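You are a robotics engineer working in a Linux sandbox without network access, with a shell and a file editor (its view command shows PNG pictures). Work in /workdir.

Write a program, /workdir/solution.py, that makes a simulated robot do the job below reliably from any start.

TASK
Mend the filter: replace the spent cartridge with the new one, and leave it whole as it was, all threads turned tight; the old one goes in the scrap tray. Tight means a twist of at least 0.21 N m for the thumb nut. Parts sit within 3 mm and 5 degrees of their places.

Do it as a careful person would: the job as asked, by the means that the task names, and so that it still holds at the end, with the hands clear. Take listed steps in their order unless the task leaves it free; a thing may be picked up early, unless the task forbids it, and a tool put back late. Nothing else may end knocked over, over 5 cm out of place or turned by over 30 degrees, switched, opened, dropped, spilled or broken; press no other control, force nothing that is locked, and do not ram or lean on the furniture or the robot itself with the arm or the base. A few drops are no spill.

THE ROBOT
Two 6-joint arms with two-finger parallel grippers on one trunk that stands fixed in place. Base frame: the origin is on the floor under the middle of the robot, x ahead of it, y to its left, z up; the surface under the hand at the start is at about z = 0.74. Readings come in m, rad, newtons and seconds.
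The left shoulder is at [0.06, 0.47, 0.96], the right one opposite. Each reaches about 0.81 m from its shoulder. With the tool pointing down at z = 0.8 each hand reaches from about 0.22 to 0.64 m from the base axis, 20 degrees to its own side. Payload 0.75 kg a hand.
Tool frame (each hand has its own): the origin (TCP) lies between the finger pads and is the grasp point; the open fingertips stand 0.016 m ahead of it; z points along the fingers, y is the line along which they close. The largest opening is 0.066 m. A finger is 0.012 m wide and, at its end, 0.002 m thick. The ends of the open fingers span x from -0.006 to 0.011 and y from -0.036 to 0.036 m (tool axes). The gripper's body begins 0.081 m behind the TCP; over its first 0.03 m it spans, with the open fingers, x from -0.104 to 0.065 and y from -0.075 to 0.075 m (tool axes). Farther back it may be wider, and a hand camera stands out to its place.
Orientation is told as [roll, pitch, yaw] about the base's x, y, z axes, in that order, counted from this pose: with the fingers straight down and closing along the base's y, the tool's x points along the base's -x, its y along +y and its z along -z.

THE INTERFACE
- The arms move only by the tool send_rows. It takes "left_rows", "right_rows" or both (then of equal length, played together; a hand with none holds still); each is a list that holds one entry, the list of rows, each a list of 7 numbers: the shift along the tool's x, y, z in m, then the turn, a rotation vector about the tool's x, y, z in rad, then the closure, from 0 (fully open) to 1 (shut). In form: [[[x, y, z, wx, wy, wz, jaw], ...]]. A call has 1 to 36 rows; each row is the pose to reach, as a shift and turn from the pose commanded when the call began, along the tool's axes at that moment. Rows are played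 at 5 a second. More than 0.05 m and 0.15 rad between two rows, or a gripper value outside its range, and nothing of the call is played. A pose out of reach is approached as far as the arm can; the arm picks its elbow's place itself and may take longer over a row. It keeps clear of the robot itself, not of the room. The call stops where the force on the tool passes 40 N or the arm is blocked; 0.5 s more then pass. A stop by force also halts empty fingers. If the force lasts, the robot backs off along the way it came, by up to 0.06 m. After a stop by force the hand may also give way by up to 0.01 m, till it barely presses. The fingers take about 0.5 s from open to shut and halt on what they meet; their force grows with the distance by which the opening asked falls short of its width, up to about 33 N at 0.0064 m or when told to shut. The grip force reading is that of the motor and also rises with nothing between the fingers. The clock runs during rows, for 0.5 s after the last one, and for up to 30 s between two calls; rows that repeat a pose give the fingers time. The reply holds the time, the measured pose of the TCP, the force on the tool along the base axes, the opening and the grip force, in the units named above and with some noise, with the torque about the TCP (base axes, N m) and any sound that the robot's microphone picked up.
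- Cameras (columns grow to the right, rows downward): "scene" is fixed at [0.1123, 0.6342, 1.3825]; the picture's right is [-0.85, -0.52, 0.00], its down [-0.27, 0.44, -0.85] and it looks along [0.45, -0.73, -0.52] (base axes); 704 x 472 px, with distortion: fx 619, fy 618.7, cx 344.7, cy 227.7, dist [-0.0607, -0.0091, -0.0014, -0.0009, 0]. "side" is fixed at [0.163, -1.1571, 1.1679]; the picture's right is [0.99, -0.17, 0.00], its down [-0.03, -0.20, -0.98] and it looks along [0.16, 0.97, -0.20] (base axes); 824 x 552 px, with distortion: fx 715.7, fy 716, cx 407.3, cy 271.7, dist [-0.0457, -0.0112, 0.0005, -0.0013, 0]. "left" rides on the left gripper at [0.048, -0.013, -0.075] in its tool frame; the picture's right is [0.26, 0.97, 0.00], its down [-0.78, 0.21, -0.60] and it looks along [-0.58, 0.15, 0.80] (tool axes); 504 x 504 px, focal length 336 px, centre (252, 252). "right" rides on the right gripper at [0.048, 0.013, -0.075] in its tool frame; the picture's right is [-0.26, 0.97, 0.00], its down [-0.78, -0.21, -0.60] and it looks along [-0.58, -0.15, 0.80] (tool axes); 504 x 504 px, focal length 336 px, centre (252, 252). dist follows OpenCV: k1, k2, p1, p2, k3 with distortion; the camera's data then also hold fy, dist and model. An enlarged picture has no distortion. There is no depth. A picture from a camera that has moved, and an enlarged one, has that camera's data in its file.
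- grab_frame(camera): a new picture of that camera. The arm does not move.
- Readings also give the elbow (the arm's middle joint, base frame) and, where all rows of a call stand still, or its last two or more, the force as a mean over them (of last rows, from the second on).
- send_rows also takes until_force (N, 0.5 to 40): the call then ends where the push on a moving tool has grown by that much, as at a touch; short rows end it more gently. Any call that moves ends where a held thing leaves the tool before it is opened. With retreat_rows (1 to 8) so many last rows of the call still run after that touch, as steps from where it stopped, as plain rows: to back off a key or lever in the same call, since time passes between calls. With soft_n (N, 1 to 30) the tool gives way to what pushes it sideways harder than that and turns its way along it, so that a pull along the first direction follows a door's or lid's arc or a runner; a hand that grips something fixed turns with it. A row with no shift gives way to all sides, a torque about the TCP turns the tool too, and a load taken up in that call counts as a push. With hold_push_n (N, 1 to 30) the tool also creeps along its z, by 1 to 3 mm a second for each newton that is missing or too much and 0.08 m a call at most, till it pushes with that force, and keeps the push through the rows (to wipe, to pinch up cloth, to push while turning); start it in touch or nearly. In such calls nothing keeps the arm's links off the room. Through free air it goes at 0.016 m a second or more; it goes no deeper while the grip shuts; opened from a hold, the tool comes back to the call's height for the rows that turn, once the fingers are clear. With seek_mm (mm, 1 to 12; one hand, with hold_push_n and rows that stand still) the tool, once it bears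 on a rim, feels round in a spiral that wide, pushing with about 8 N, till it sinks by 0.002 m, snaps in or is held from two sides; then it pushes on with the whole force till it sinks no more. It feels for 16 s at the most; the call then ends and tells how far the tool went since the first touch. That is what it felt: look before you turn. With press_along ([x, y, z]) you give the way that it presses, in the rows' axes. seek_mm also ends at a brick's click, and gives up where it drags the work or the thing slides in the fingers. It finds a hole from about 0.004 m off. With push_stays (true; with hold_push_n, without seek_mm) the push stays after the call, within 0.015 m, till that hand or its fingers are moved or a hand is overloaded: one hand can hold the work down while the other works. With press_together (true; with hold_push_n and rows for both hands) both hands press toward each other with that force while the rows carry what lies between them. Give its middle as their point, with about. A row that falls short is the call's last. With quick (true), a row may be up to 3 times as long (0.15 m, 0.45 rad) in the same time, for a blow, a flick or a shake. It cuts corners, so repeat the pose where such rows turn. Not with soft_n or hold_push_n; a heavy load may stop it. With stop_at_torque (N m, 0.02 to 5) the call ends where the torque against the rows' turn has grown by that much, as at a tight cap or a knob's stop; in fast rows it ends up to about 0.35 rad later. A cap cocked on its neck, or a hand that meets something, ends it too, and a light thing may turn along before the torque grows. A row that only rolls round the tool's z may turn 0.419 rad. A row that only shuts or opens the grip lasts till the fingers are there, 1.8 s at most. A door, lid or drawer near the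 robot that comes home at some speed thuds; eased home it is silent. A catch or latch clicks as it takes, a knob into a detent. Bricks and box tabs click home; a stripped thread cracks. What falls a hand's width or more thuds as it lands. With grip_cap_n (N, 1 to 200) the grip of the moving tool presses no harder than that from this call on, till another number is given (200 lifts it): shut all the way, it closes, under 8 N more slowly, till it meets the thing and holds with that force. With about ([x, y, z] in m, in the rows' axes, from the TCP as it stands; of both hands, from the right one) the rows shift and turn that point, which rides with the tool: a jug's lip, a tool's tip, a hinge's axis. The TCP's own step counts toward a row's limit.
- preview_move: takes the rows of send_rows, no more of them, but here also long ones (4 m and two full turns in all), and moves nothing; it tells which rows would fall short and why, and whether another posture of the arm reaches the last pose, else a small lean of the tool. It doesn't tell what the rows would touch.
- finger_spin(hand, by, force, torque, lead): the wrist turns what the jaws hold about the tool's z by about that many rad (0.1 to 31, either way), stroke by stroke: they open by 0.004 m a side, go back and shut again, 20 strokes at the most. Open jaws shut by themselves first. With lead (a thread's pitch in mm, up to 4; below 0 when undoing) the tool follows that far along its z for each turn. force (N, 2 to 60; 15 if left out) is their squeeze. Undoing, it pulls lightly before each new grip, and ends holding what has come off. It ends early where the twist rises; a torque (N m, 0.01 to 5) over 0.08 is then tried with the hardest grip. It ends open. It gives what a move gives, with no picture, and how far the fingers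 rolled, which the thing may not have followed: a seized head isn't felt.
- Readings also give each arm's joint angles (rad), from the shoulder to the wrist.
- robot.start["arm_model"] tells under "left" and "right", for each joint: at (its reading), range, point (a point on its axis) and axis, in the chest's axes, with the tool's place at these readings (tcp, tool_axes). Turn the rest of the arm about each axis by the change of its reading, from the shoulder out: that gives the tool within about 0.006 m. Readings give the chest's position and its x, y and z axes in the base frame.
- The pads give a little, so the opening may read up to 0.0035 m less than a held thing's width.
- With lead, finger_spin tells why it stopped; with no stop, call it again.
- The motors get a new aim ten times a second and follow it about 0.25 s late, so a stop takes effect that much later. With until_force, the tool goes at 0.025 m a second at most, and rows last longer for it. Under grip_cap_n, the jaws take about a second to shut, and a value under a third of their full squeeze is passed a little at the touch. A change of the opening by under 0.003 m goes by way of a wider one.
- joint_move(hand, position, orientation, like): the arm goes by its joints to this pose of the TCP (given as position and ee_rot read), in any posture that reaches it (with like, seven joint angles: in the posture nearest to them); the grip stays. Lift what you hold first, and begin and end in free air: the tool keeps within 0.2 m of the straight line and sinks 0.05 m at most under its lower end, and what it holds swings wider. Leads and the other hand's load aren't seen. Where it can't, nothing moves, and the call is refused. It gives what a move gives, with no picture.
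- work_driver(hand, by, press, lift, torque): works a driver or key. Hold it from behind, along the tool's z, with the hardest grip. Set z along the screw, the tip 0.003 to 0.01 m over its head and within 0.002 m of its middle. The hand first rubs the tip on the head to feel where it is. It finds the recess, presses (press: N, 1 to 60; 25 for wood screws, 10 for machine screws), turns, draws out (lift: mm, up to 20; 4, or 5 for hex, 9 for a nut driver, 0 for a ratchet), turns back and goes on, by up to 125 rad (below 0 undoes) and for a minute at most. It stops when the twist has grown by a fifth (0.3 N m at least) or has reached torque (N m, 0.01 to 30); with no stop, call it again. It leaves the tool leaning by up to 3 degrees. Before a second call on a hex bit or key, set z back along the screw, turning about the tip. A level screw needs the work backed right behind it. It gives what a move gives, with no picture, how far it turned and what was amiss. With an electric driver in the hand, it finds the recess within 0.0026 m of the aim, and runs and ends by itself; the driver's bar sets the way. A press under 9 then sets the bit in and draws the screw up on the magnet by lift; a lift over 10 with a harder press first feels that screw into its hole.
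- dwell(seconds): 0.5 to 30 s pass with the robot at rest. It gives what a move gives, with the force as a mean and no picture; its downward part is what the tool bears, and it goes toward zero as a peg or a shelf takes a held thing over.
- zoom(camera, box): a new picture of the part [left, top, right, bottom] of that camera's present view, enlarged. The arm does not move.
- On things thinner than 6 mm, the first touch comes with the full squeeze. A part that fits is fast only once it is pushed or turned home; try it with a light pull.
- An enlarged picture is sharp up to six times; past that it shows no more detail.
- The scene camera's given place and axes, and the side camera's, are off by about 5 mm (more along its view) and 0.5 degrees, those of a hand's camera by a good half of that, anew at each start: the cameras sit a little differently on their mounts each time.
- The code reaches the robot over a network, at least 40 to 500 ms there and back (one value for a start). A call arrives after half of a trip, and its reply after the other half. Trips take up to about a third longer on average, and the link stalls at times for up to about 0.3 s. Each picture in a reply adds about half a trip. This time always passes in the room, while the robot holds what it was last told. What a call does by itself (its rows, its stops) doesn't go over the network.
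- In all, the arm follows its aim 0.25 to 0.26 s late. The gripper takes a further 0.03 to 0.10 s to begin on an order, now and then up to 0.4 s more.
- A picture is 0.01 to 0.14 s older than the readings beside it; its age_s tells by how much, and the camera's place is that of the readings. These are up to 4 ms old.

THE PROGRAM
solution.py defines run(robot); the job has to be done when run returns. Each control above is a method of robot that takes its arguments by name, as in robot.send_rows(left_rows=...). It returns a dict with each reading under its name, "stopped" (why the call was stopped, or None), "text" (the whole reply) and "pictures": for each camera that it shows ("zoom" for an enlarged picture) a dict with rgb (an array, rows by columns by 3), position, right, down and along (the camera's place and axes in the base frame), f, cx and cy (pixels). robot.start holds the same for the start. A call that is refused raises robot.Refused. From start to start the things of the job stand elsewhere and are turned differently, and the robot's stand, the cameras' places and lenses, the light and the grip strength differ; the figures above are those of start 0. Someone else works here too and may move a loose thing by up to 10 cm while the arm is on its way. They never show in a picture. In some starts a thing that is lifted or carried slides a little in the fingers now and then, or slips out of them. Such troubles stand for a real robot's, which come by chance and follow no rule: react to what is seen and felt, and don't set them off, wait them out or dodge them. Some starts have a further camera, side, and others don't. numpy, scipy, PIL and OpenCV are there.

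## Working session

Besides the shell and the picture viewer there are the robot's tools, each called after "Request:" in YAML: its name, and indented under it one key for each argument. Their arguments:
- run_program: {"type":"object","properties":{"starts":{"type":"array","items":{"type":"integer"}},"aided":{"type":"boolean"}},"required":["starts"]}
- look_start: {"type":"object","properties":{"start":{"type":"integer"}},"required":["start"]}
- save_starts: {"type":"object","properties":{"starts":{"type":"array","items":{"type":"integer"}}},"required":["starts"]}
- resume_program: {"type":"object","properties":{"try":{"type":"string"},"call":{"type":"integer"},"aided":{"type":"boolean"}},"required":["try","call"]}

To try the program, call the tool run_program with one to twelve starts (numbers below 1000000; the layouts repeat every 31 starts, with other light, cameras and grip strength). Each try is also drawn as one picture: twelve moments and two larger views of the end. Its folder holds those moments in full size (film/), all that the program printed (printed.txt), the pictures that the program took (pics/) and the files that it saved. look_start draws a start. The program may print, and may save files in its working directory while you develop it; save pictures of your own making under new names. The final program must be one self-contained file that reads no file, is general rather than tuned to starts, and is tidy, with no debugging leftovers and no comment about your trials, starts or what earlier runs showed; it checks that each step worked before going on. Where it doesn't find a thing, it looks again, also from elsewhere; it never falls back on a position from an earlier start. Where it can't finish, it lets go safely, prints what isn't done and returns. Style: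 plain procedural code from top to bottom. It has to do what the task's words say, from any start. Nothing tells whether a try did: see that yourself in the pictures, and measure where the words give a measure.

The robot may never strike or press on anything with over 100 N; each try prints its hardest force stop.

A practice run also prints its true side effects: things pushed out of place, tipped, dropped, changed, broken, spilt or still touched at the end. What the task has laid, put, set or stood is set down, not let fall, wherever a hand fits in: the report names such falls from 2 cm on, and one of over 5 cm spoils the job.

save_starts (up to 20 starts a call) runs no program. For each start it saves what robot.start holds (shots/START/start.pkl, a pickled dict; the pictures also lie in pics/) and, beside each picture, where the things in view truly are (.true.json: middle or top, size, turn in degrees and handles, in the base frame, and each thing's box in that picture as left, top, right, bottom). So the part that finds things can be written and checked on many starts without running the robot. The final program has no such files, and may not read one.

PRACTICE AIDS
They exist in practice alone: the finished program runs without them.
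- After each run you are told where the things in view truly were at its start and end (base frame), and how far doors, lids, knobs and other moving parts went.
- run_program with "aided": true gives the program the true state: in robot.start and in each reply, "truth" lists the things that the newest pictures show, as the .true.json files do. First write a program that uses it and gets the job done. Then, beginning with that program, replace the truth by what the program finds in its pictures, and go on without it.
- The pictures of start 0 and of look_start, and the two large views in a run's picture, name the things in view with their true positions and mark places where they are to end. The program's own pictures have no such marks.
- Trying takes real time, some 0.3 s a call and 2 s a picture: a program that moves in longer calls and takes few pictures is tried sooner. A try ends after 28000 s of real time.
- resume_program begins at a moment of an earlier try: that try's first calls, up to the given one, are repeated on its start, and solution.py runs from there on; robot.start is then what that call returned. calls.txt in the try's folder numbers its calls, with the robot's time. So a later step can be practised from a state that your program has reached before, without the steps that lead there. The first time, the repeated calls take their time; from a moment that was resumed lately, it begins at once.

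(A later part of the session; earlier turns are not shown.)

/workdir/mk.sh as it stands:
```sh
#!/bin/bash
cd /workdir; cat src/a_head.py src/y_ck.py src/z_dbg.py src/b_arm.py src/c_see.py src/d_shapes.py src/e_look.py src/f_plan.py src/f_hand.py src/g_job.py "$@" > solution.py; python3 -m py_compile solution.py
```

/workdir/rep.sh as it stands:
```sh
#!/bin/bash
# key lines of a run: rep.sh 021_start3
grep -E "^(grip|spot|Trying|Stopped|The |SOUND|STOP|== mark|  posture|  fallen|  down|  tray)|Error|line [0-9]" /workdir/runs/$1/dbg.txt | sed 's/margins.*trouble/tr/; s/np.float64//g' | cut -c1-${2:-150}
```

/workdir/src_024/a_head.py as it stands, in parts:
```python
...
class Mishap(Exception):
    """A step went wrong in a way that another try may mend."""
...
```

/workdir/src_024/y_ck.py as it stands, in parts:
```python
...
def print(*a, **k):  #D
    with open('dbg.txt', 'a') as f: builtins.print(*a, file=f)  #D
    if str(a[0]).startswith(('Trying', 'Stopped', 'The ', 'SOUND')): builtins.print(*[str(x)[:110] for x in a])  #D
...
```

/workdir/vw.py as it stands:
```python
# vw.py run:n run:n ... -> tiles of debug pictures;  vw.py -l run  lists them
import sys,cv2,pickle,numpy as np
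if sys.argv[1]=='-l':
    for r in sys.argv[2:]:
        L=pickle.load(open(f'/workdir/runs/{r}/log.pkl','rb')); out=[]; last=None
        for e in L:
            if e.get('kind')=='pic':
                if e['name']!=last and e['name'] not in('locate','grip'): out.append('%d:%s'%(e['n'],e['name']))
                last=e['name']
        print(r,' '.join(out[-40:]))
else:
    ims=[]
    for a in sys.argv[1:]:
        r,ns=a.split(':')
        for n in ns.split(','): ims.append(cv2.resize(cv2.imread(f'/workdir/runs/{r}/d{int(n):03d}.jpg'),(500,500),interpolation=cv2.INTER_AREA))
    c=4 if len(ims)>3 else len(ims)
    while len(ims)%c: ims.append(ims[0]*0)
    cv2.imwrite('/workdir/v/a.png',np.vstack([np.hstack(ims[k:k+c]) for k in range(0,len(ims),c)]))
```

View /workdir/v/a.png

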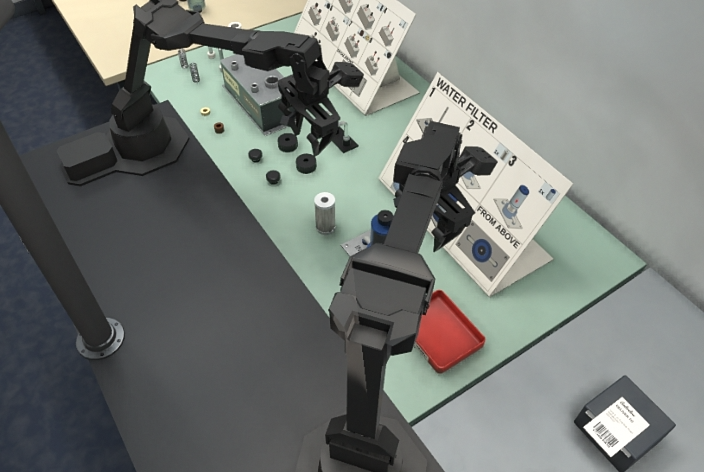

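Request:
run_program:
  starts: [62,201,212,213,214,224,230,235,236,266,274,277]
  aided: true

```text
start 62: the program ran to its end; ended at 527 s after 281 calls; force stops 0; side effects: none; picture: runs/029_start62/film.png
truly, at the start (base frame, m): new cartridge middle [0.347, 0.113, 0.787], turned -116.0 degrees; filter bell middle [0.433, 0.02, 0.822], turned -90.0 degrees; thumb nut middle [0.433, 0.02, 0.884], turned -90.0 degrees; spent cartridge middle [0.433, 0.02, 0.817], turned -90.0 degrees; scrap top [0.423, -0.195, 0.744], turned -90.0 degrees; scrap tray middle [0.423, -0.195, 0.754], turned -90.0 degrees; plunger knob middle [0.353, 0.375, 0.752], turned -90.0 degrees; locking collar middle [0.448, 0.375, 0.751], turned -90.0 degrees
truly, at the end (base frame, m): new cartridge middle [0.433, 0.019, 0.817], turned -112.0 degrees; filter bell middle [0.433, 0.021, 0.822], turned -87.0 degrees; thumb nut middle [0.433, 0.02, 0.884], turned 125.0 degrees; spent cartridge middle [0.428, -0.192, 0.791], turned -109.0 degrees; scrap top [0.423, -0.195, 0.744], turned -90.0 degrees; plunger knob middle [0.353, 0.375, 0.752], turned -90.0 degrees; locking collar middle [0.448, 0.375, 0.751], turned -90.0 degrees; plunger knob middle [0.353, 0.47, 0.752], turned -90.0 degrees; scrap tray middle [0.423, -0.195, 0.754], turned -90.0 degrees; spout middle [0.552, 0.387, 0.787], turned -90.0 degrees; spout middle [0.552, 0.443, 0.787], turned -90.0 degrees; cane sugar box middle [0.348, -0.562, 0.755], turned 3.0 degrees; shipping label middle [0.531, -0.542, 0.815], turned -90.0 degrees; spout holder middle [0.578, 0.415, 0.752], turned -90.0 degrees; label feeder middle [0.564, -0.542, 0.777], turned -90.0 degrees; drip coffee box middle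 [0.348, -0.657, 0.761], turned -2.0 degrees
The thumb nut was tightened with 0.38 N m.

start 201: the program ran to its end; ended at 520 s after 297 calls; force stops 0; side effects: none; picture: runs/029_start201/film.png
truly, at the start (base frame, m): new cartridge middle [0.316, -0.026, 0.787], turned 99.0 degrees; filter bell middle [0.433, 0.02, 0.822], turned -90.0 degrees; thumb nut middle [0.433, 0.02, 0.884], turned -90.0 degrees; spent cartridge middle [0.433, 0.02, 0.817], turned -90.0 degrees; scrap top [0.423, -0.195, 0.744], turned -90.0 degrees; scrap tray middle [0.423, -0.195, 0.754], turned -90.0 degrees
truly, at the end (base frame, m): new cartridge middle [0.433, 0.02, 0.817], turned 112.0 degrees; filter bell middle [0.433, 0.02, 0.822], turned -86.0 degrees; thumb nut middle [0.433, 0.02, 0.884], turned 130.0 degrees; spent cartridge middle [0.43, -0.189, 0.791], turned -105.0 degrees; scrap top [0.423, -0.195, 0.744], turned -90.0 degrees; scrap tray middle [0.423, -0.195, 0.754], turned -90.0 degrees; cane sugar box middle [0.348, -0.562, 0.755], turned 3.0 degrees; shipping label middle [0.531, -0.542, 0.815], turned -90.0 degrees; label feeder middle [0.564, -0.542, 0.777], turned -90.0 degrees; spout holder middle [0.578, 0.415, 0.752], turned -90.0 degrees; drip coffee box middle [0.348, -0.657, 0.761], turned -2.0 degrees; cocoa tin middle [0.468, -0.667, 0.76], turned -90.0 degrees
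The thumb nut was tightened with 0.35 N m.

start 212: the program ran to its end; ended at 538 s after 325 calls; force stops 0; side effects: wf bell on the floor; picture: runs/029_start212/film.png
truly, at the start (base frame, m): new cartridge middle [0.335, 0.268, 0.787], turned -102.0 degrees; filter bell middle [0.433, 0.07, 0.822], turned -90.0 degrees; thumb nut middle [0.433, 0.07, 0.884], turned -90.0 degrees; spent cartridge middle [0.433, 0.07, 0.817], turned -90.0 degrees; scrap top [0.423, -0.145, 0.744], turned -90.0 degrees; scrap tray middle [0.423, -0.145, 0.754], turned -90.0 degrees; plunger knob middle [0.353, 0.425, 0.752], turned -90.0 degrees; locking collar middle [0.448, 0.425, 0.751], turned -90.0 degrees
truly, at the end (base frame, m): new cartridge middle [0.433, 0.07, 0.817], turned -111.0 degrees; filter bell middle [0.055, 0.3, 0.029], turned 73.0 degrees; thumb nut middle [0.404, 0.351, 0.75], turned -3.0 degrees; spent cartridge middle [0.425, -0.139, 0.791], turned -106.0 degrees; scrap top [0.423, -0.145, 0.744], turned -90.0 degrees; plunger knob middle [0.353, 0.425, 0.752], turned -90.0 degrees; locking collar middle [0.448, 0.425, 0.751], turned -90.0 degrees; plunger knob middle [0.353, 0.52, 0.752], turned -90.0 degrees; scrap tray middle [0.423, -0.145, 0.754], turned -90.0 degrees; locking collar middle [0.448, 0.52, 0.751], turned -90.0 degrees; spout middle [0.552, 0.437, 0.787], turned -90.0 degrees; cane sugar box middle [0.348, -0.512, 0.755], turned 3.0 degrees; shipping label middle [0.531, -0.492, 0.815], turned -90.0 degrees; spout middle [0.552, 0.493, 0.787], turned -90.0 degrees; spout holder middle [0.578, 0.465, 0.752], turned -90.0 degrees; label feeder middle [0.564, -0.492, 0.777], turned -90.0 degrees
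SOUND thud 142.4
Trying again: stopped in row 12 (left hand): the held thing left the tool; the commanded pose is now the measured one
Trying again: the thumb nut is not as it was put
Trying again: stopped in row 11 (left hand): the held thing left the tool; the commanded pose is now the measured one
SOUND thud 467.7
Stopped: the filter bell was not found. Not done: put the bell on, screw the thumb nut tight.

start 213: the program ran to its end; ended at 493 s after 278 calls; force stops 0; side effects: none; picture: runs/029_start213/film.png
truly, at the start (base frame, m): new cartridge middle [0.286, 0.105, 0.787], turned -8.0 degrees; filter bell middle [0.433, 0.02, 0.822], turned -90.0 degrees; thumb nut middle [0.433, 0.02, 0.884], turned -90.0 degrees; spent cartridge middle [0.433, 0.02, 0.817], turned -90.0 degrees; scrap top [0.423, -0.195, 0.744], turned -90.0 degrees; plunger knob middle [0.353, 0.375, 0.752], turned -90.0 degrees; scrap tray middle [0.423, -0.195, 0.754], turned -90.0 degrees; locking collar middle [0.448, 0.375, 0.751], turned -90.0 degrees; leaflet middle [0.661, 0.043, 0.873], turned -90.0 degrees; spout middle [0.552, 0.387, 0.787], turned -90.0 degrees; plunger knob middle [0.353, 0.47, 0.752], turned -90.0 degrees
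truly, at the end (base frame, m): new cartridge middle [0.433, 0.02, 0.817], turned 2.0 degrees; filter bell middle [0.434, 0.02, 0.822], turned -88.0 degrees; thumb nut middle [0.433, 0.02, 0.884], turned 124.0 degrees; spent cartridge middle [0.427, -0.189, 0.791], turned -106.0 degrees; scrap top [0.423, -0.195, 0.744], turned -90.0 degrees; plunger knob middle [0.353, 0.375, 0.752], turned -90.0 degrees; locking collar middle [0.448, 0.375, 0.751], turned -90.0 degrees; plunger knob middle [0.353, 0.47, 0.752], turned -90.0 degrees; scrap tray middle [0.423, -0.195, 0.754], turned -90.0 degrees; spout middle [0.552, 0.387, 0.787], turned -90.0 degrees; locking collar middle [0.448, 0.47, 0.751], turned -90.0 degrees; spout middle [0.552, 0.443, 0.787], turned -90.0 degrees; cane sugar box middle [0.348, -0.562, 0.755], turned 3.0 degrees; shipping label middle [0.531, -0.542, 0.815], turned -90.0 degrees; spout holder middle [0.578, 0.415, 0.752], turned -90.0 degrees; label feeder middle [0.564, -0.542, 0.777], turned -90.0 degrees
The thumb nut was tightened with 0.40 N m.

start 214: the program ran to its end; ended at 599 s after 294 calls; force stops 0; side effects: none; picture: runs/029_start214/film.png
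truly, at the start (base frame, m): new cartridge middle [0.333, 0.226, 0.787], turned 100.0 degrees; filter bell middle [0.433, 0.02, 0.822], turned -90.0 degrees; thumb nut middle [0.433, 0.02, 0.884], turned -90.0 degrees; spent cartridge middle [0.433, 0.02, 0.817], turned -90.0 degrees; scrap top [0.423, -0.195, 0.744], turned -90.0 degrees; scrap tray middle [0.423, -0.195, 0.754], turned -90.0 degrees; plunger knob middle [0.353, 0.375, 0.752], turned -90.0 degrees; locking collar middle [0.448, 0.375, 0.751], turned -90.0 degrees
truly, at the end (base frame, m): new cartridge middle [0.433, 0.019, 0.817], turned 91.0 degrees; filter bell middle [0.433, 0.019, 0.822], turned -89.0 degrees; thumb nut middle [0.433, 0.02, 0.884], turned 128.0 degrees; spent cartridge middle [0.43, -0.19, 0.791], turned -105.0 degrees; scrap top [0.423, -0.195, 0.744], turned -90.0 degrees; plunger knob middle [0.353, 0.375, 0.752], turned -90.0 degrees; locking collar middle [0.448, 0.375, 0.751], turned -90.0 degrees; plunger knob middle [0.353, 0.47, 0.752], turned -90.0 degrees; scrap tray middle [0.423, -0.195, 0.754], turned -90.0 degrees; spout middle [0.552, 0.387, 0.787], turned -90.0 degrees; locking collar middle [0.448, 0.47, 0.751], turned -90.0 degrees; cane sugar box middle [0.348, -0.562, 0.755], turned 3.0 degrees; shipping label middle [0.531, -0.542, 0.815], turned -90.0 degrees; spout middle [0.552, 0.443, 0.787], turned -90.0 degrees; spout holder middle [0.578, 0.415, 0.752], turned -90.0 degrees; label feeder middle [0.564, -0.542, 0.777], turned -90.0 degrees
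The thumb nut was tightened with 0.36 N m.

start 224: the program ran to its end; ended at 479 s after 276 calls; force stops 0; side effects: none; picture: runs/029_start224/film.png
truly, at the start (base frame, m): new cartridge middle [0.486, 0.23, 0.787], turned -64.0 degrees; filter bell middle [0.483, 0.07, 0.822], turned -90.0 degrees; thumb nut middle [0.483, 0.07, 0.884], turned -90.0 degrees; spent cartridge middle [0.483, 0.07, 0.817], turned -90.0 degrees; scrap top [0.473, -0.145, 0.744], turned -90.0 degrees; plunger knob middle [0.403, 0.425, 0.752], turned -90.0 degrees; scrap tray middle [0.473, -0.145, 0.754], turned -90.0 degrees; locking collar middle [0.498, 0.425, 0.751], turned -90.0 degrees; plunger knob middle [0.403, 0.52, 0.752], turned -90.0 degrees; spout middle [0.602, 0.437, 0.787], turned -90.0 degrees; locking collar middle [0.498, 0.52, 0.751], turned -90.0 degrees
truly, at the end (base frame, m): new cartridge middle [0.484, 0.07, 0.817], turned -78.0 degrees; filter bell middle [0.484, 0.07, 0.822], turned -90.0 degrees; thumb nut middle [0.483, 0.07, 0.884], turned 134.0 degrees; spent cartridge middle [0.477, -0.137, 0.791], turned -104.0 degrees; scrap top [0.473, -0.145, 0.744], turned -90.0 degrees; plunger knob middle [0.403, 0.425, 0.752], turned -90.0 degrees; locking collar middle [0.498, 0.425, 0.751], turned -90.0 degrees; plunger knob middle [0.403, 0.52, 0.752], turned -90.0 degrees; cane sugar box middle [0.398, -0.512, 0.755], turned 3.0 degrees; scrap tray middle [0.473, -0.145, 0.754], turned -90.0 degrees; locking collar middle [0.498, 0.52, 0.751], turned -90.0 degrees; shipping label middle [0.581, -0.492, 0.815], turned -90.0 degrees; spout middle [0.602, 0.437, 0.787], turned -90.0 degrees; spout middle [0.602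, 0.493, 0.787], turned -90.0 degrees; drip coffee box middle [0.398, -0.607, 0.761], turned -2.0 degrees; label feeder middle [0.614, -0.492, 0.777], turned -90.0 degrees
The thumb nut was tightened with 0.38 N m.

start 230: the program ran to its end; ended at 490 s after 267 calls; force stops 0; side effects: none; picture: runs/029_start230/film.png
truly, at the start (base frame, m): new cartridge middle [0.367, 0.301, 0.787], turned 40.0 degrees; filter bell middle [0.433, 0.12, 0.822], turned -90.0 degrees; thumb nut middle [0.433, 0.12, 0.884], turned -90.0 degrees; spent cartridge middle [0.433, 0.12, 0.817], turned -90.0 degrees; scrap top [0.423, -0.095, 0.744], turned -90.0 degrees; scrap tray middle [0.423, -0.095, 0.754], turned -90.0 degrees; plunger knob middle [0.353, 0.475, 0.752], turned -90.0 degrees; locking collar middle [0.448, 0.475, 0.751], turned -90.0 degrees; spout middle [0.552, 0.487, 0.787], turned -90.0 degrees
truly, at the end (base frame, m): new cartridge middle [0.433, 0.12, 0.817], turned 26.0 degrees; filter bell middle [0.434, 0.12, 0.822], turned -89.0 degrees; thumb nut middle [0.433, 0.12, 0.884], turned 135.0 degrees; spent cartridge middle [0.434, -0.095, 0.791], turned -103.0 degrees; scrap top [0.423, -0.095, 0.744], turned -90.0 degrees; cane sugar box middle [0.348, -0.462, 0.755], turned 3.0 degrees; plunger knob middle [0.353, 0.475, 0.752], turned -90.0 degrees; shipping label middle [0.531, -0.442, 0.815], turned -90.0 degrees; locking collar middle [0.448, 0.475, 0.751], turned -90.0 degrees; drip coffee box middle [0.348, -0.557, 0.761], turned -2.0 degrees; plunger knob middle [0.353, 0.57, 0.752], turned -90.0 degrees; spout middle [0.552, 0.487, 0.787], turned -90.0 degrees; scrap tray middle [0.423, -0.095, 0.754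], turned -90.0 degrees; label feeder middle [0.564, -0.442, 0.777], turned -90.0 degrees; locking collar middle [0.448, 0.57, 0.751], turned -90.0 degrees; cocoa tin middle [0.468, -0.567, 0.76], turned -90.0 degrees
truly, parts that move: brown carton left bottom flap turns from 90 (shut) to 0 (open) degrees: 0 at the start, 0 to 0 on the way, 0 at the end
The thumb nut was tightened with 0.35 N m.

start 235: the program ran to its end; ended at 467 s after 260 calls; force stops 0; side effects: none; picture: runs/029_start235/film.png
truly, at the start (base frame, m): new cartridge middle [0.281, 0.051, 0.787], turned 34.0 degrees; filter bell middle [0.383, -0.08, 0.822], turned -90.0 degrees; thumb nut middle [0.383, -0.08, 0.884], turned -90.0 degrees; spent cartridge middle [0.383, -0.08, 0.817], turned -90.0 degrees; scrap top [0.373, -0.295, 0.744], turned -90.0 degrees; scrap tray middle [0.373, -0.295, 0.754], turned -90.0 degrees; plunger knob middle [0.303, 0.275, 0.752], turned -90.0 degrees; locking collar middle [0.398, 0.275, 0.751], turned -90.0 degrees; spout middle [0.502, 0.287, 0.787], turned -90.0 degrees; plunger knob middle [0.303, 0.37, 0.752], turned -90.0 degrees
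truly, at the end (base frame, m): new cartridge middle [0.383, -0.08, 0.817], turned 16.0 degrees; filter bell middle [0.384, -0.08, 0.822], turned -89.0 degrees; thumb nut middle [0.383, -0.08, 0.884], turned 142.0 degrees; spent cartridge middle [0.373, -0.297, 0.791], turned -113.0 degrees; scrap top [0.373, -0.295, 0.744], turned -90.0 degrees; plunger knob middle [0.303, 0.37, 0.752], turned -90.0 degrees; plunger knob middle [0.303, 0.275, 0.752], turned -90.0 degrees; locking collar middle [0.398, 0.37, 0.751], turned -90.0 degrees; scrap tray middle [0.373, -0.295, 0.754], turned -90.0 degrees; locking collar middle [0.398, 0.275, 0.751], turned -90.0 degrees; spout middle [0.502, 0.343, 0.787], turned -90.0 degrees; spout middle [0.502, 0.287, 0.787], turned -90.0 degrees; spout holder middle [0.528, 0.315, 0.752], turned -90.0 degrees; shipping label middle [0.481, -0.642, 0.815], turned -90.0 degrees; cane sugar box middle [0.298, -0.662, 0.755], turned 3.0 degrees
The thumb nut was tightened with 0.36 N m.

start 236: the program ran to its end; ended at 602 s after 283 calls; force stops 0; side effects: none; picture: runs/029_start236/film.png
truly, at the start (base frame, m): new cartridge middle [0.332, 0.075, 0.787], turned 86.0 degrees; filter bell middle [0.383, -0.08, 0.822], turned -90.0 degrees; thumb nut middle [0.383, -0.08, 0.884], turned -90.0 degrees; spent cartridge middle [0.383, -0.08, 0.817], turned -90.0 degrees; scrap top [0.373, -0.295, 0.744], turned -90.0 degrees; scrap tray middle [0.373, -0.295, 0.754], turned -90.0 degrees; plunger knob middle [0.303, 0.275, 0.752], turned -90.0 degrees; locking collar middle [0.398, 0.275, 0.751], turned -90.0 degrees; leaflet middle [0.617, -0.075, 0.873], turned -91.0 degrees; spout middle [0.502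, 0.287, 0.787], turned -90.0 degrees; plunger knob middle [0.303, 0.37, 0.752], turned -90.0 degrees; locking collar middle [0.398, 0.37, 0.751], turned -90.0 degrees; spout middle [0.502, 0.343, 0.787], turned -90.0 degrees
truly, at the end (base frame, m): new cartridge middle [0.383, -0.08, 0.817], turned 64.0 degrees; filter bell middle [0.383, -0.08, 0.822], turned -72.0 degrees; thumb nut middle [0.383, -0.08, 0.884], turned 140.0 degrees; spent cartridge middle [0.373, -0.295, 0.791], turned -115.0 degrees; scrap top [0.373, -0.295, 0.744], turned -90.0 degrees; plunger knob middle [0.303, 0.275, 0.752], turned -90.0 degrees; plunger knob middle [0.303, 0.37, 0.752], turned -90.0 degrees; locking collar middle [0.398, 0.275, 0.751], turned -90.0 degrees; locking collar middle [0.398, 0.37, 0.751], turned -90.0 degrees; scrap tray middle [0.373, -0.295, 0.754], turned -90.0 degrees; spout middle [0.502, 0.343, 0.787], turned -90.0 degrees; spout middle [0.502, 0.287, 0.787], turned -90.0 degrees; spout holder middle [0.528, 0.315, 0.752], turned -90.0 degrees; shipping label middle [0.481, -0.642, 0.815], turned -90.0 degrees; leaflet middle [0.617, -0.075, 0.873], turned -91.0 degrees; label feeder middle [0.514, -0.642, 0.777], turned -90.0 degrees
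SOUND thud 342.1
Trying again: stopped in row 16 (right hand): the held thing left the tool; the commanded pose is now the measured one
The thumb nut was tightened with 0.34 N m.

start 266: the program ran to its end; ended at 490 s after 262 calls; force stops 0; side effects: none; picture: runs/029_start266/film.png
truly, at the start (base frame, m): new cartridge middle [0.281, 0.051, 0.787], turned 34.0 degrees; filter bell middle [0.383, -0.08, 0.822], turned -90.0 degrees; thumb nut middle [0.383, -0.08, 0.884], turned -90.0 degrees; spent cartridge middle [0.383, -0.08, 0.817], turned -90.0 degrees; scrap top [0.373, -0.295, 0.744], turned -90.0 degrees; scrap tray middle [0.373, -0.295, 0.754], turned -90.0 degrees; plunger knob middle [0.303, 0.275, 0.752], turned -90.0 degrees; locking collar middle [0.398, 0.275, 0.751], turned -90.0 degrees; spout middle [0.502, 0.287, 0.787], turned -90.0 degrees; plunger knob middle [0.303, 0.37, 0.752], turned -90.0 degrees
truly, at the end (base frame, m): new cartridge middle [0.383, -0.08, 0.817], turned 16.0 degrees; filter bell middle [0.384, -0.081, 0.822], turned -90.0 degrees; thumb nut middle [0.383, -0.08, 0.884], turned 133.0 degrees; spent cartridge middle [0.374, -0.297, 0.791], turned -112.0 degrees; scrap top [0.373, -0.295, 0.744], turned -90.0 degrees; plunger knob middle [0.303, 0.37, 0.752], turned -90.0 degrees; plunger knob middle [0.303, 0.275, 0.752], turned -90.0 degrees; locking collar middle [0.398, 0.37, 0.751], turned -90.0 degrees; scrap tray middle [0.373, -0.295, 0.754], turned -90.0 degrees; locking collar middle [0.398, 0.275, 0.751], turned -90.0 degrees; spout middle [0.502, 0.343, 0.787], turned -90.0 degrees; spout middle [0.502, 0.287, 0.787], turned -90.0 degrees; spout holder middle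 [0.528, 0.315, 0.752], turned -90.0 degrees; shipping label middle [0.481, -0.642, 0.815], turned -90.0 degrees; cane sugar box middle [0.298, -0.662, 0.755], turned 3.0 degrees
The thumb nut was tightened with 0.36 N m.

start 274: the program ran to its end; ended at 502 s after 265 calls; force stops 0; side effects: none; picture: runs/029_start274/film.png
truly, at the start (base frame, m): new cartridge middle [0.335, 0.268, 0.787], turned -102.0 degrees; filter bell middle [0.433, 0.07, 0.822], turned -90.0 degrees; thumb nut middle [0.433, 0.07, 0.884], turned -90.0 degrees; spent cartridge middle [0.433, 0.07, 0.817], turned -90.0 degrees; scrap top [0.423, -0.145, 0.744], turned -90.0 degrees; scrap tray middle [0.423, -0.145, 0.754], turned -90.0 degrees; plunger knob middle [0.353, 0.425, 0.752], turned -90.0 degrees; locking collar middle [0.448, 0.425, 0.751], turned -90.0 degrees; spout middle [0.552, 0.437, 0.787], turned -90.0 degrees; plunger knob middle [0.353, 0.52, 0.752], turned -90.0 degrees; spout middle [0.552, 0.493, 0.787], turned -90.0 degrees; locking collar middle [0.448, 0.52, 0.751], turned -90.0 degrees; spout holder middle [0.578, 0.465, 0.752], turned -90.0 degrees
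truly, at the end (base frame, m): new cartridge middle [0.433, 0.07, 0.817], turned -114.0 degrees; filter bell middle [0.433, 0.07, 0.822], turned -90.0 degrees; thumb nut middle [0.433, 0.07, 0.884], turned 130.0 degrees; spent cartridge middle [0.427, -0.139, 0.791], turned -103.0 degrees; scrap top [0.423, -0.145, 0.744], turned -90.0 degrees; plunger knob middle [0.353, 0.425, 0.752], turned -90.0 degrees; cane sugar box middle [0.348, -0.512, 0.755], turned 3.0 degrees; shipping label middle [0.531, -0.492, 0.815], turned -90.0 degrees; locking collar middle [0.448, 0.425, 0.751], turned -90.0 degrees; plunger knob middle [0.353, 0.52, 0.752], turned -90.0 degrees; spout middle [0.552, 0.437, 0.787], turned -90.0 degrees; scrap tray middle [0.423, -0.145, 0.754], turned -90.0 degrees; drip coffee box middle [0.348, -0.607, 0.761], turned -2.0 degrees; label feeder middle [0.564, -0.492, 0.777], turned -90.0 degrees; locking collar middle [0.448, 0.52, 0.751], turned -90.0 degrees; spout middle [0.552, 0.493, 0.787], turned -90.0 degrees
The thumb nut was tightened with 0.36 N m.

start 277: the program ran to its end; ended at 590 s after 309 calls; force stops 0; side effects: none; picture: runs/029_start277/film.png
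truly, at the start (base frame, m): new cartridge middle [0.521, 0.143, 0.787], turned -150.0 degrees; filter bell middle [0.433, -0.03, 0.822], turned -90.0 degrees; thumb nut middle [0.433, -0.03, 0.884], turned -90.0 degrees; spent cartridge middle [0.433, -0.03, 0.817], turned -90.0 degrees; scrap top [0.423, -0.245, 0.744], turned -90.0 degrees; scrap tray middle [0.423, -0.245, 0.754], turned -90.0 degrees; plunger knob middle [0.353, 0.325, 0.752], turned -90.0 degrees; locking collar middle [0.448, 0.325, 0.751], turned -90.0 degrees; spout middle [0.552, 0.337, 0.787], turned -90.0 degrees; plunger knob middle [0.353, 0.42, 0.752], turned -90.0 degrees
truly, at the end (base frame, m): new cartridge middle [0.433, -0.03, 0.817], turned -168.0 degrees; filter bell middle [0.434, -0.03, 0.822], turned -85.0 degrees; thumb nut middle [0.433, -0.03, 0.884], turned 139.0 degrees; spent cartridge middle [0.421, -0.245, 0.791], turned -109.0 degrees; scrap top [0.423, -0.245, 0.744], turned -90.0 degrees; plunger knob middle [0.353, 0.325, 0.752], turned -90.0 degrees; plunger knob middle [0.353, 0.42, 0.752], turned -90.0 degrees; locking collar middle [0.448, 0.325, 0.751], turned -90.0 degrees; scrap tray middle [0.423, -0.245, 0.754], turned -90.0 degrees; locking collar middle [0.448, 0.42, 0.751], turned -90.0 degrees; spout middle [0.552, 0.337, 0.787], turned -90.0 degrees; spout middle [0.552, 0.393, 0.787], turned -90.0 degrees; spout holder middle [0.578, 0.365, 0.752], turned -90.0 degrees; cane sugar box middle [0.348, -0.612, 0.755], turned 3.0 degrees; shipping label middle [0.531, -0.592, 0.815], turned -90.0 degrees; label feeder middle [0.564, -0.592, 0.777], turned -90.0 degrees
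Trying again: stopped in row 11 (right hand): the held thing left the tool; the commanded pose is now the measured one
The thumb nut was tightened with 0.35 N m.
```

```bash
cd /workdir; ./rep.sh 029_start212 130 | grep -v "tray"; grep -n "grip bell left" -A22 runs/029_start212/dbg.txt | tail -24 | cut -c1-260; python3 vw.py -l 029_start212
```

```text
== mark step0 call 26 t 32.5
spot nut [-1.8, 162.8, 0.0] tr 0.24
STOP ['chest axes: [[1.0, 0.0, 0.0], [0.0, 1.0, 0.0], [0.0, 0.0, 1.0]]', 'heard: thud', 'stopped in row 12 (left hand): the held t
SOUND thud 142.4
Trying again: stopped in row 12 (left hand): the held thing left the tool; the commanded pose is now the measured one
  posture [(72, 3.14, 0.61), (64, 0.53, 0.73), (64, 0.53, 0.73), (60, 0.51, 0.69)]
  posture [(57, 0.36, 0.66), (54, 0.36, 0.64), (54, 0.35, 0.64), (38, 0.0, 0.55)]
  posture [(59, 3.13, 0.55), (51, 0.41, 0.64), (50, 0.41, 0.64), (47, 0.0, 0.61)]
grip nut left cost 1.00 tilt 0.00 roll -0.63 lean 0.00 [-85.1, 261.1, 10.5]
  posture [(35, 3.13, 0.46), (31, 0.0, 0.55), (18, 0.44, 0.5), (18, 0.42, 0.5)]
grip nut left cost 5.47 tilt 2.68 roll 1.27 lean 3.13 [-84.8, 262.0, 11.3]
spot nut [-41.8, 282.8, 0.0] tr 0.40
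  down [-5.4, 2.8, 24.0] low 0.0021 [ 0.2   0.1   2.5  -0.07 -0.1  -0.04]
Trying again: the thumb nut is not as it was put
  posture [(62, 1.54, 0.6), (61, 1.55, 0.59), (38, 0.81, 0.54), (37, 0.81, 0.54)]
  posture [(57, 1.54, 0.57), (57, 1.55, 0.57), (33, 0.79, 0.52), (33, 0.79, 0.51)]
grip nut left cost 0.25 tilt 0.00 roll -0.00 lean 0.00 [-39.3, 275.3, 10.5]
  posture [(53, 1.56, 0.54), (53, 1.56, 0.54)]
grip nut left cost 2.58 tilt 0.96 roll -0.03 lean 1.56 [-44.3, 274.7, 15.6]
spot nut [-31.8, 282.8, 0.0] tr 0.94
  down [0.9, 0.2, 3.8] low 0.0027 [-5.3   1.5  11.1   0.06 -0.06  0.13]
grip nut left cost 0.04 tilt 0.00 roll -0.00 lean 0.00 [-32.7, 283.8, 12.1]
  posture [(39, 0.0, 0.55), (16, 0.46, 0.48), (16, 0.22, 0.41), (16, 0.45, 0.47)]
== mark step1 call 184 t 308.9
spot bell [-121.8, -67.2, 0.0] tr 0.00
  down [0.3, -0.7, 1.2] low 0.0011 [-2.7   3.3   0.2  -0.07 -0.09 -0.01]
== mark step2 call 209 t 349.3
  down [1.5, 1.5, 0.8] low 0.0006 [ 0.2  -0.6   1.5  -0.01 -0.03 -0.02]
== mark step3 call 247 t 407.9
grip new left cost 0.19 tilt 0.15 roll -0.00 lean 0.00 [-101.6, 195.3, 47.0]
== mark step4 call 273 t 452.6
grip bell left cost 0.21 tilt 0.15 roll -0.00 lean 0.00 [-121.3, -67.8, 52.5]
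STOP ['chest position: [0.0, -0.0001, 0.96]', 'chest axes: [[1.0, 0.0, 0.0], [0.0, 1.0, 0.0], [0.0, 0.0, 1.0]]', 'stopped in row 1
Trying again: stopped in row 11 (left hand): the held thing left the tool; the commanded pose is now the measured one
SOUND thud 467.7
  fallen []
  fallen []
Stopped: the filter bell was not found. Not done: put the bell on, screw the thumb nut tight.
358:grip bell left cost 0.21 tilt 0.15 roll -0.00 lean 0.00 [-121.3, -67.8, 52.5]
359-  hand left fix [0.3, 0.2, -0.3, -0.2, 2.1, -0.2] match 0.56 399
360-  step [0.0, 0.0, 0.0]
361-  see bell [-0.5, 0.1, 0.7, 3.5, 2.7] match 0.59 229 lean 0.00 low 0.001
362-  see bell [-0.0, 0.0, -0.0, 3.8, 3.1] match 0.59 229 lean 0.00 low 0.001
363-  see bell [0.4, 0.4, 0.9, 2.2, 1.7] match 0.57 197 lean 0.00 low 0.002
364-      TRUE bell [-122.0, -69.0, 52.0] yaw -104.0 tilt 0 mine-true [0.5, 1.6, 2.0] t 463.3
365-STOP ['chest position: [0.0, -0.0001, 0.96]', 'chest axes: [[1.0, 0.0, 0.0], [0.0, 1.0, 0.0], [0.0, 0.0, 1.0]]', 'stopped in row 11 (left hand): the held thing left the tool; the commanded pose is now the measured one'] 466.1
366-Trying again: stopped in row 11 (left hand): the held thing left the tool; the commanded pose is now the measured one
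367-   truth [('new cartridge', [0.433, 0.07, 0.817], 0), ('filter bell', [0.218, 0.129, 0.765], 79), ('thumb nut', [0.404, 0.351, 0.75], 0), ('spent cartridge', [0.425, -0.139, 0.791], 0), ('scrap tray', [0.423, -0.145, 0.754], 0)]
368-SOUND thud 467.7
369-  swing [ 1.08  0.58  1.03  0.    1.44 -0.  ] [-0.    0.01  0.02  0.   -0.   -0.  ] None 470.4
370-  hand left fix [-0.2, -0.2, -0.3, 1.8, -0.6, -0.2] match 0.57 399
371-  see bell [-5.9, -3.4, -2.2, -2.7, -0.5] match 0.20 233 lean 0.00 low 0.031
372-  see bell [-5.4, -3.3, -1.5, -2.2, -16.6] match 0.15 236 lean 0.02 low 0.052
373-  see bell [-6.2, -3.0, -3.2, -6.6, -10.8] match 0.19 234 lean 0.01 low 0.034
374-  see bell [17.4, 1.5, 8.4, -28.3, 28.2] match 0.23 212 lean 1.61 low 0.004
375-  see bell [-12.7, 5.0, 5.2, -80.3, 33.4] match 0.26 243 lean 1.48 low 0.005
376-  see bell [1.5, 11.0, -5.8, -86.4, -0.0] match 0.28 180 lean 1.66 low -0.014
377-  see bell [5.0, -0.1, 4.3, -74.4, -30.4] match 0.09 171 lean 1.65 low -0.004
378-  see bell [9.1, 14.1, 11.4, -121.4, 50.4] match 0.25 177 lean 1.70 low -0.002
379-  see bell [-10.8, -18.7, 12.6, 57.7, -57.7] match 0.23 213 lean 1.65 low 0.004
380-  see bell [1.3, 5.1, 4.6, 24.3, -57.7] match 0.06 177 lean 1.63 low -0.002
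029_start212 3:survey 8:survey 18:mishap 20:on rod? 21:survey 25:examine 26:survey 30:nut 36:left nut 37:mishap 39:on rod? 40:survey 44:examine 45:survey 49:nut 55:left nut 57:examine 58:survey 62:bell 68:left bell 69:survey 73:spent 79:left spent 80:survey 84:new 91:left new 93:bell 96:mishap 98:on rod? 99:survey
```

```bash
cd /workdir && cat exp9.py; for s in 236 277; do ./rep.sh 029_start$s 120 | grep -A6 STOP | grep -v "chest" | head -9; done
```

```text
send_, carry_ = send, carry
def send(S, hand, rows, **options):
    if S.get('drop') is not None:
        k = int(S['drop'] * (len(rows) - 3)); S['drop'] = None
        rows = [list(r) for r in rows]
        for r in rows[k:]: r[6] = 0.0
        S[hand]['jaw'] = 0.0
        send_(S, hand, rows[:k + 3], **options)
        S[hand]['astray'] = True
        raise Mishap('forced drop of ' + S[hand]['holds'])
    return send_(S, hand, rows, **options)
def carry(S, hand, place):
    name = S[hand]['holds']
    if 'rng' not in S:
        S['rng'] = np.random.default_rng(int(abs(S['robot'].start['left_position'][0]) * 1e4) + 5); S['todo'] = set(DROPS)
    key = (name, bool(gap(place, S['at']['base'][:3, 3]) < 0.01))
    if key in S['todo']:
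        S['todo'].remove(key); S['drop'] = S['rng'].uniform(*DROPS[key])
    return carry_(S, hand, place)
DROPS = {('spent', False): (0.4, 0.9), ('new', True): (0.2, 0.8), ('bell', True): (0.2, 0.8), ('nut', True): (0.1, 1.0)}
SOUND thud 342.1
Trying again: stopped in row 16 (right hand): the held thing left the tool; the commanded pose is now the measured one
grip bell right cost 0.20 tilt 0.15 roll -0.00 lean 0.00 [-101.2, 32.0, 52.0]
== mark step5 call 208 t 413.0
grip nut right cost 0.04 tilt 0.00 roll -0.00 lean 0.00 [-128.7, -102.1, 10.4]
== mark nut_on call 223 t 441.5
The thumb nut was tightened with 0.34 N m.
== mark step6 call 277 t 589.3
Trying again: stopped in row 11 (right hand): the held thing left the tool; the commanded pose is now the measured one
  posture [(65, 0.0, 0.7), (51, 0.69, 0.66), (51, 0.68, 0.66), (49, 0.2, 0.59)]
  posture []
grip nut right cost 0.05 tilt 0.00 roll -0.00 lean 0.00 [-122.7, 23.0, 10.5]
  posture [(44, 0.0, 0.58), (30, 0.1, 0.49), (17, 0.46, 0.48), (16, 0.45, 0.46)]
grip nut right cost 0.05 tilt 0.00 roll -0.00 lean 0.00 [-123.3, 24.7, 11.4]
--
The thumb nut was tightened with 0.35 N m.
== mark step6 call 303 t 578.8
```

```bash
cd /workdir && export OPENBLAS_NUM_THREADS=1; mkdir -p src_029 && cp src/* src_029/; cat > exp10.py <<'E'

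send_, carry_, lift_, spot_filter_ = send, carry, lift, spot_filter
def spot_filter(S, picture):
    return 'on tool' in picture and spot_filter_(S, picture)
def send(S, hand, rows, **options):
    if S.get('drop') is not None:
        k = int(S['drop'] * (len(rows) - 3)); S['drop'] = None
        rows = [list(r) for r in rows]
        for r in rows[k:]: r[6] = 0.0
        S[hand]['jaw'] = 0.0
        send_(S, hand, rows[:k + 3], **options)
        S[hand]['astray'] = True
        raise Mishap('forced drop of ' + S[hand]['holds'])
    return send_(S, hand, rows, **options)
KEYS = [('nut', 'carry', 1), ('bell', 'carry', 1), ('spent', 'carry', 1), ('new', 'lift', 1), ('new', 'carry', 1), ('bell', 'lift', 2), ('bell', 'carry', 2), ('nut', 'lift', 2), ('nut', 'carry', 2), ('spent', 'lift', 1)]
def plan(S, hand, kind):
    name = S[hand]['holds']
    if 'rng' not in S:
        S['rng'] = np.random.default_rng(int(abs(S['robot'].start['left_position'][0]) * 1e4) + 7)
        S['todo'] = {KEYS[k] for k in S['rng'].choice(len(KEYS), 3, replace=False)}; print('Trying drops', sorted(S['todo']))
    key = (name, kind, 1 + (name in ('nut', 'bell') and 'new' in S['mounted']))
    if key in S['todo']:
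        S['todo'].remove(key); S['drop'] = S['rng'].uniform(0.5, 1.0) if kind == 'lift' else S['rng'].uniform(0.1, 0.8)
def carry(S, hand, place):
    plan(S, hand, 'carry'); return carry_(S, hand, place)
def lift(S, hand):
    plan(S, hand, 'lift'); return lift_(S, hand)
E
./mk.sh exp10.py
```

```text
(no output)
```

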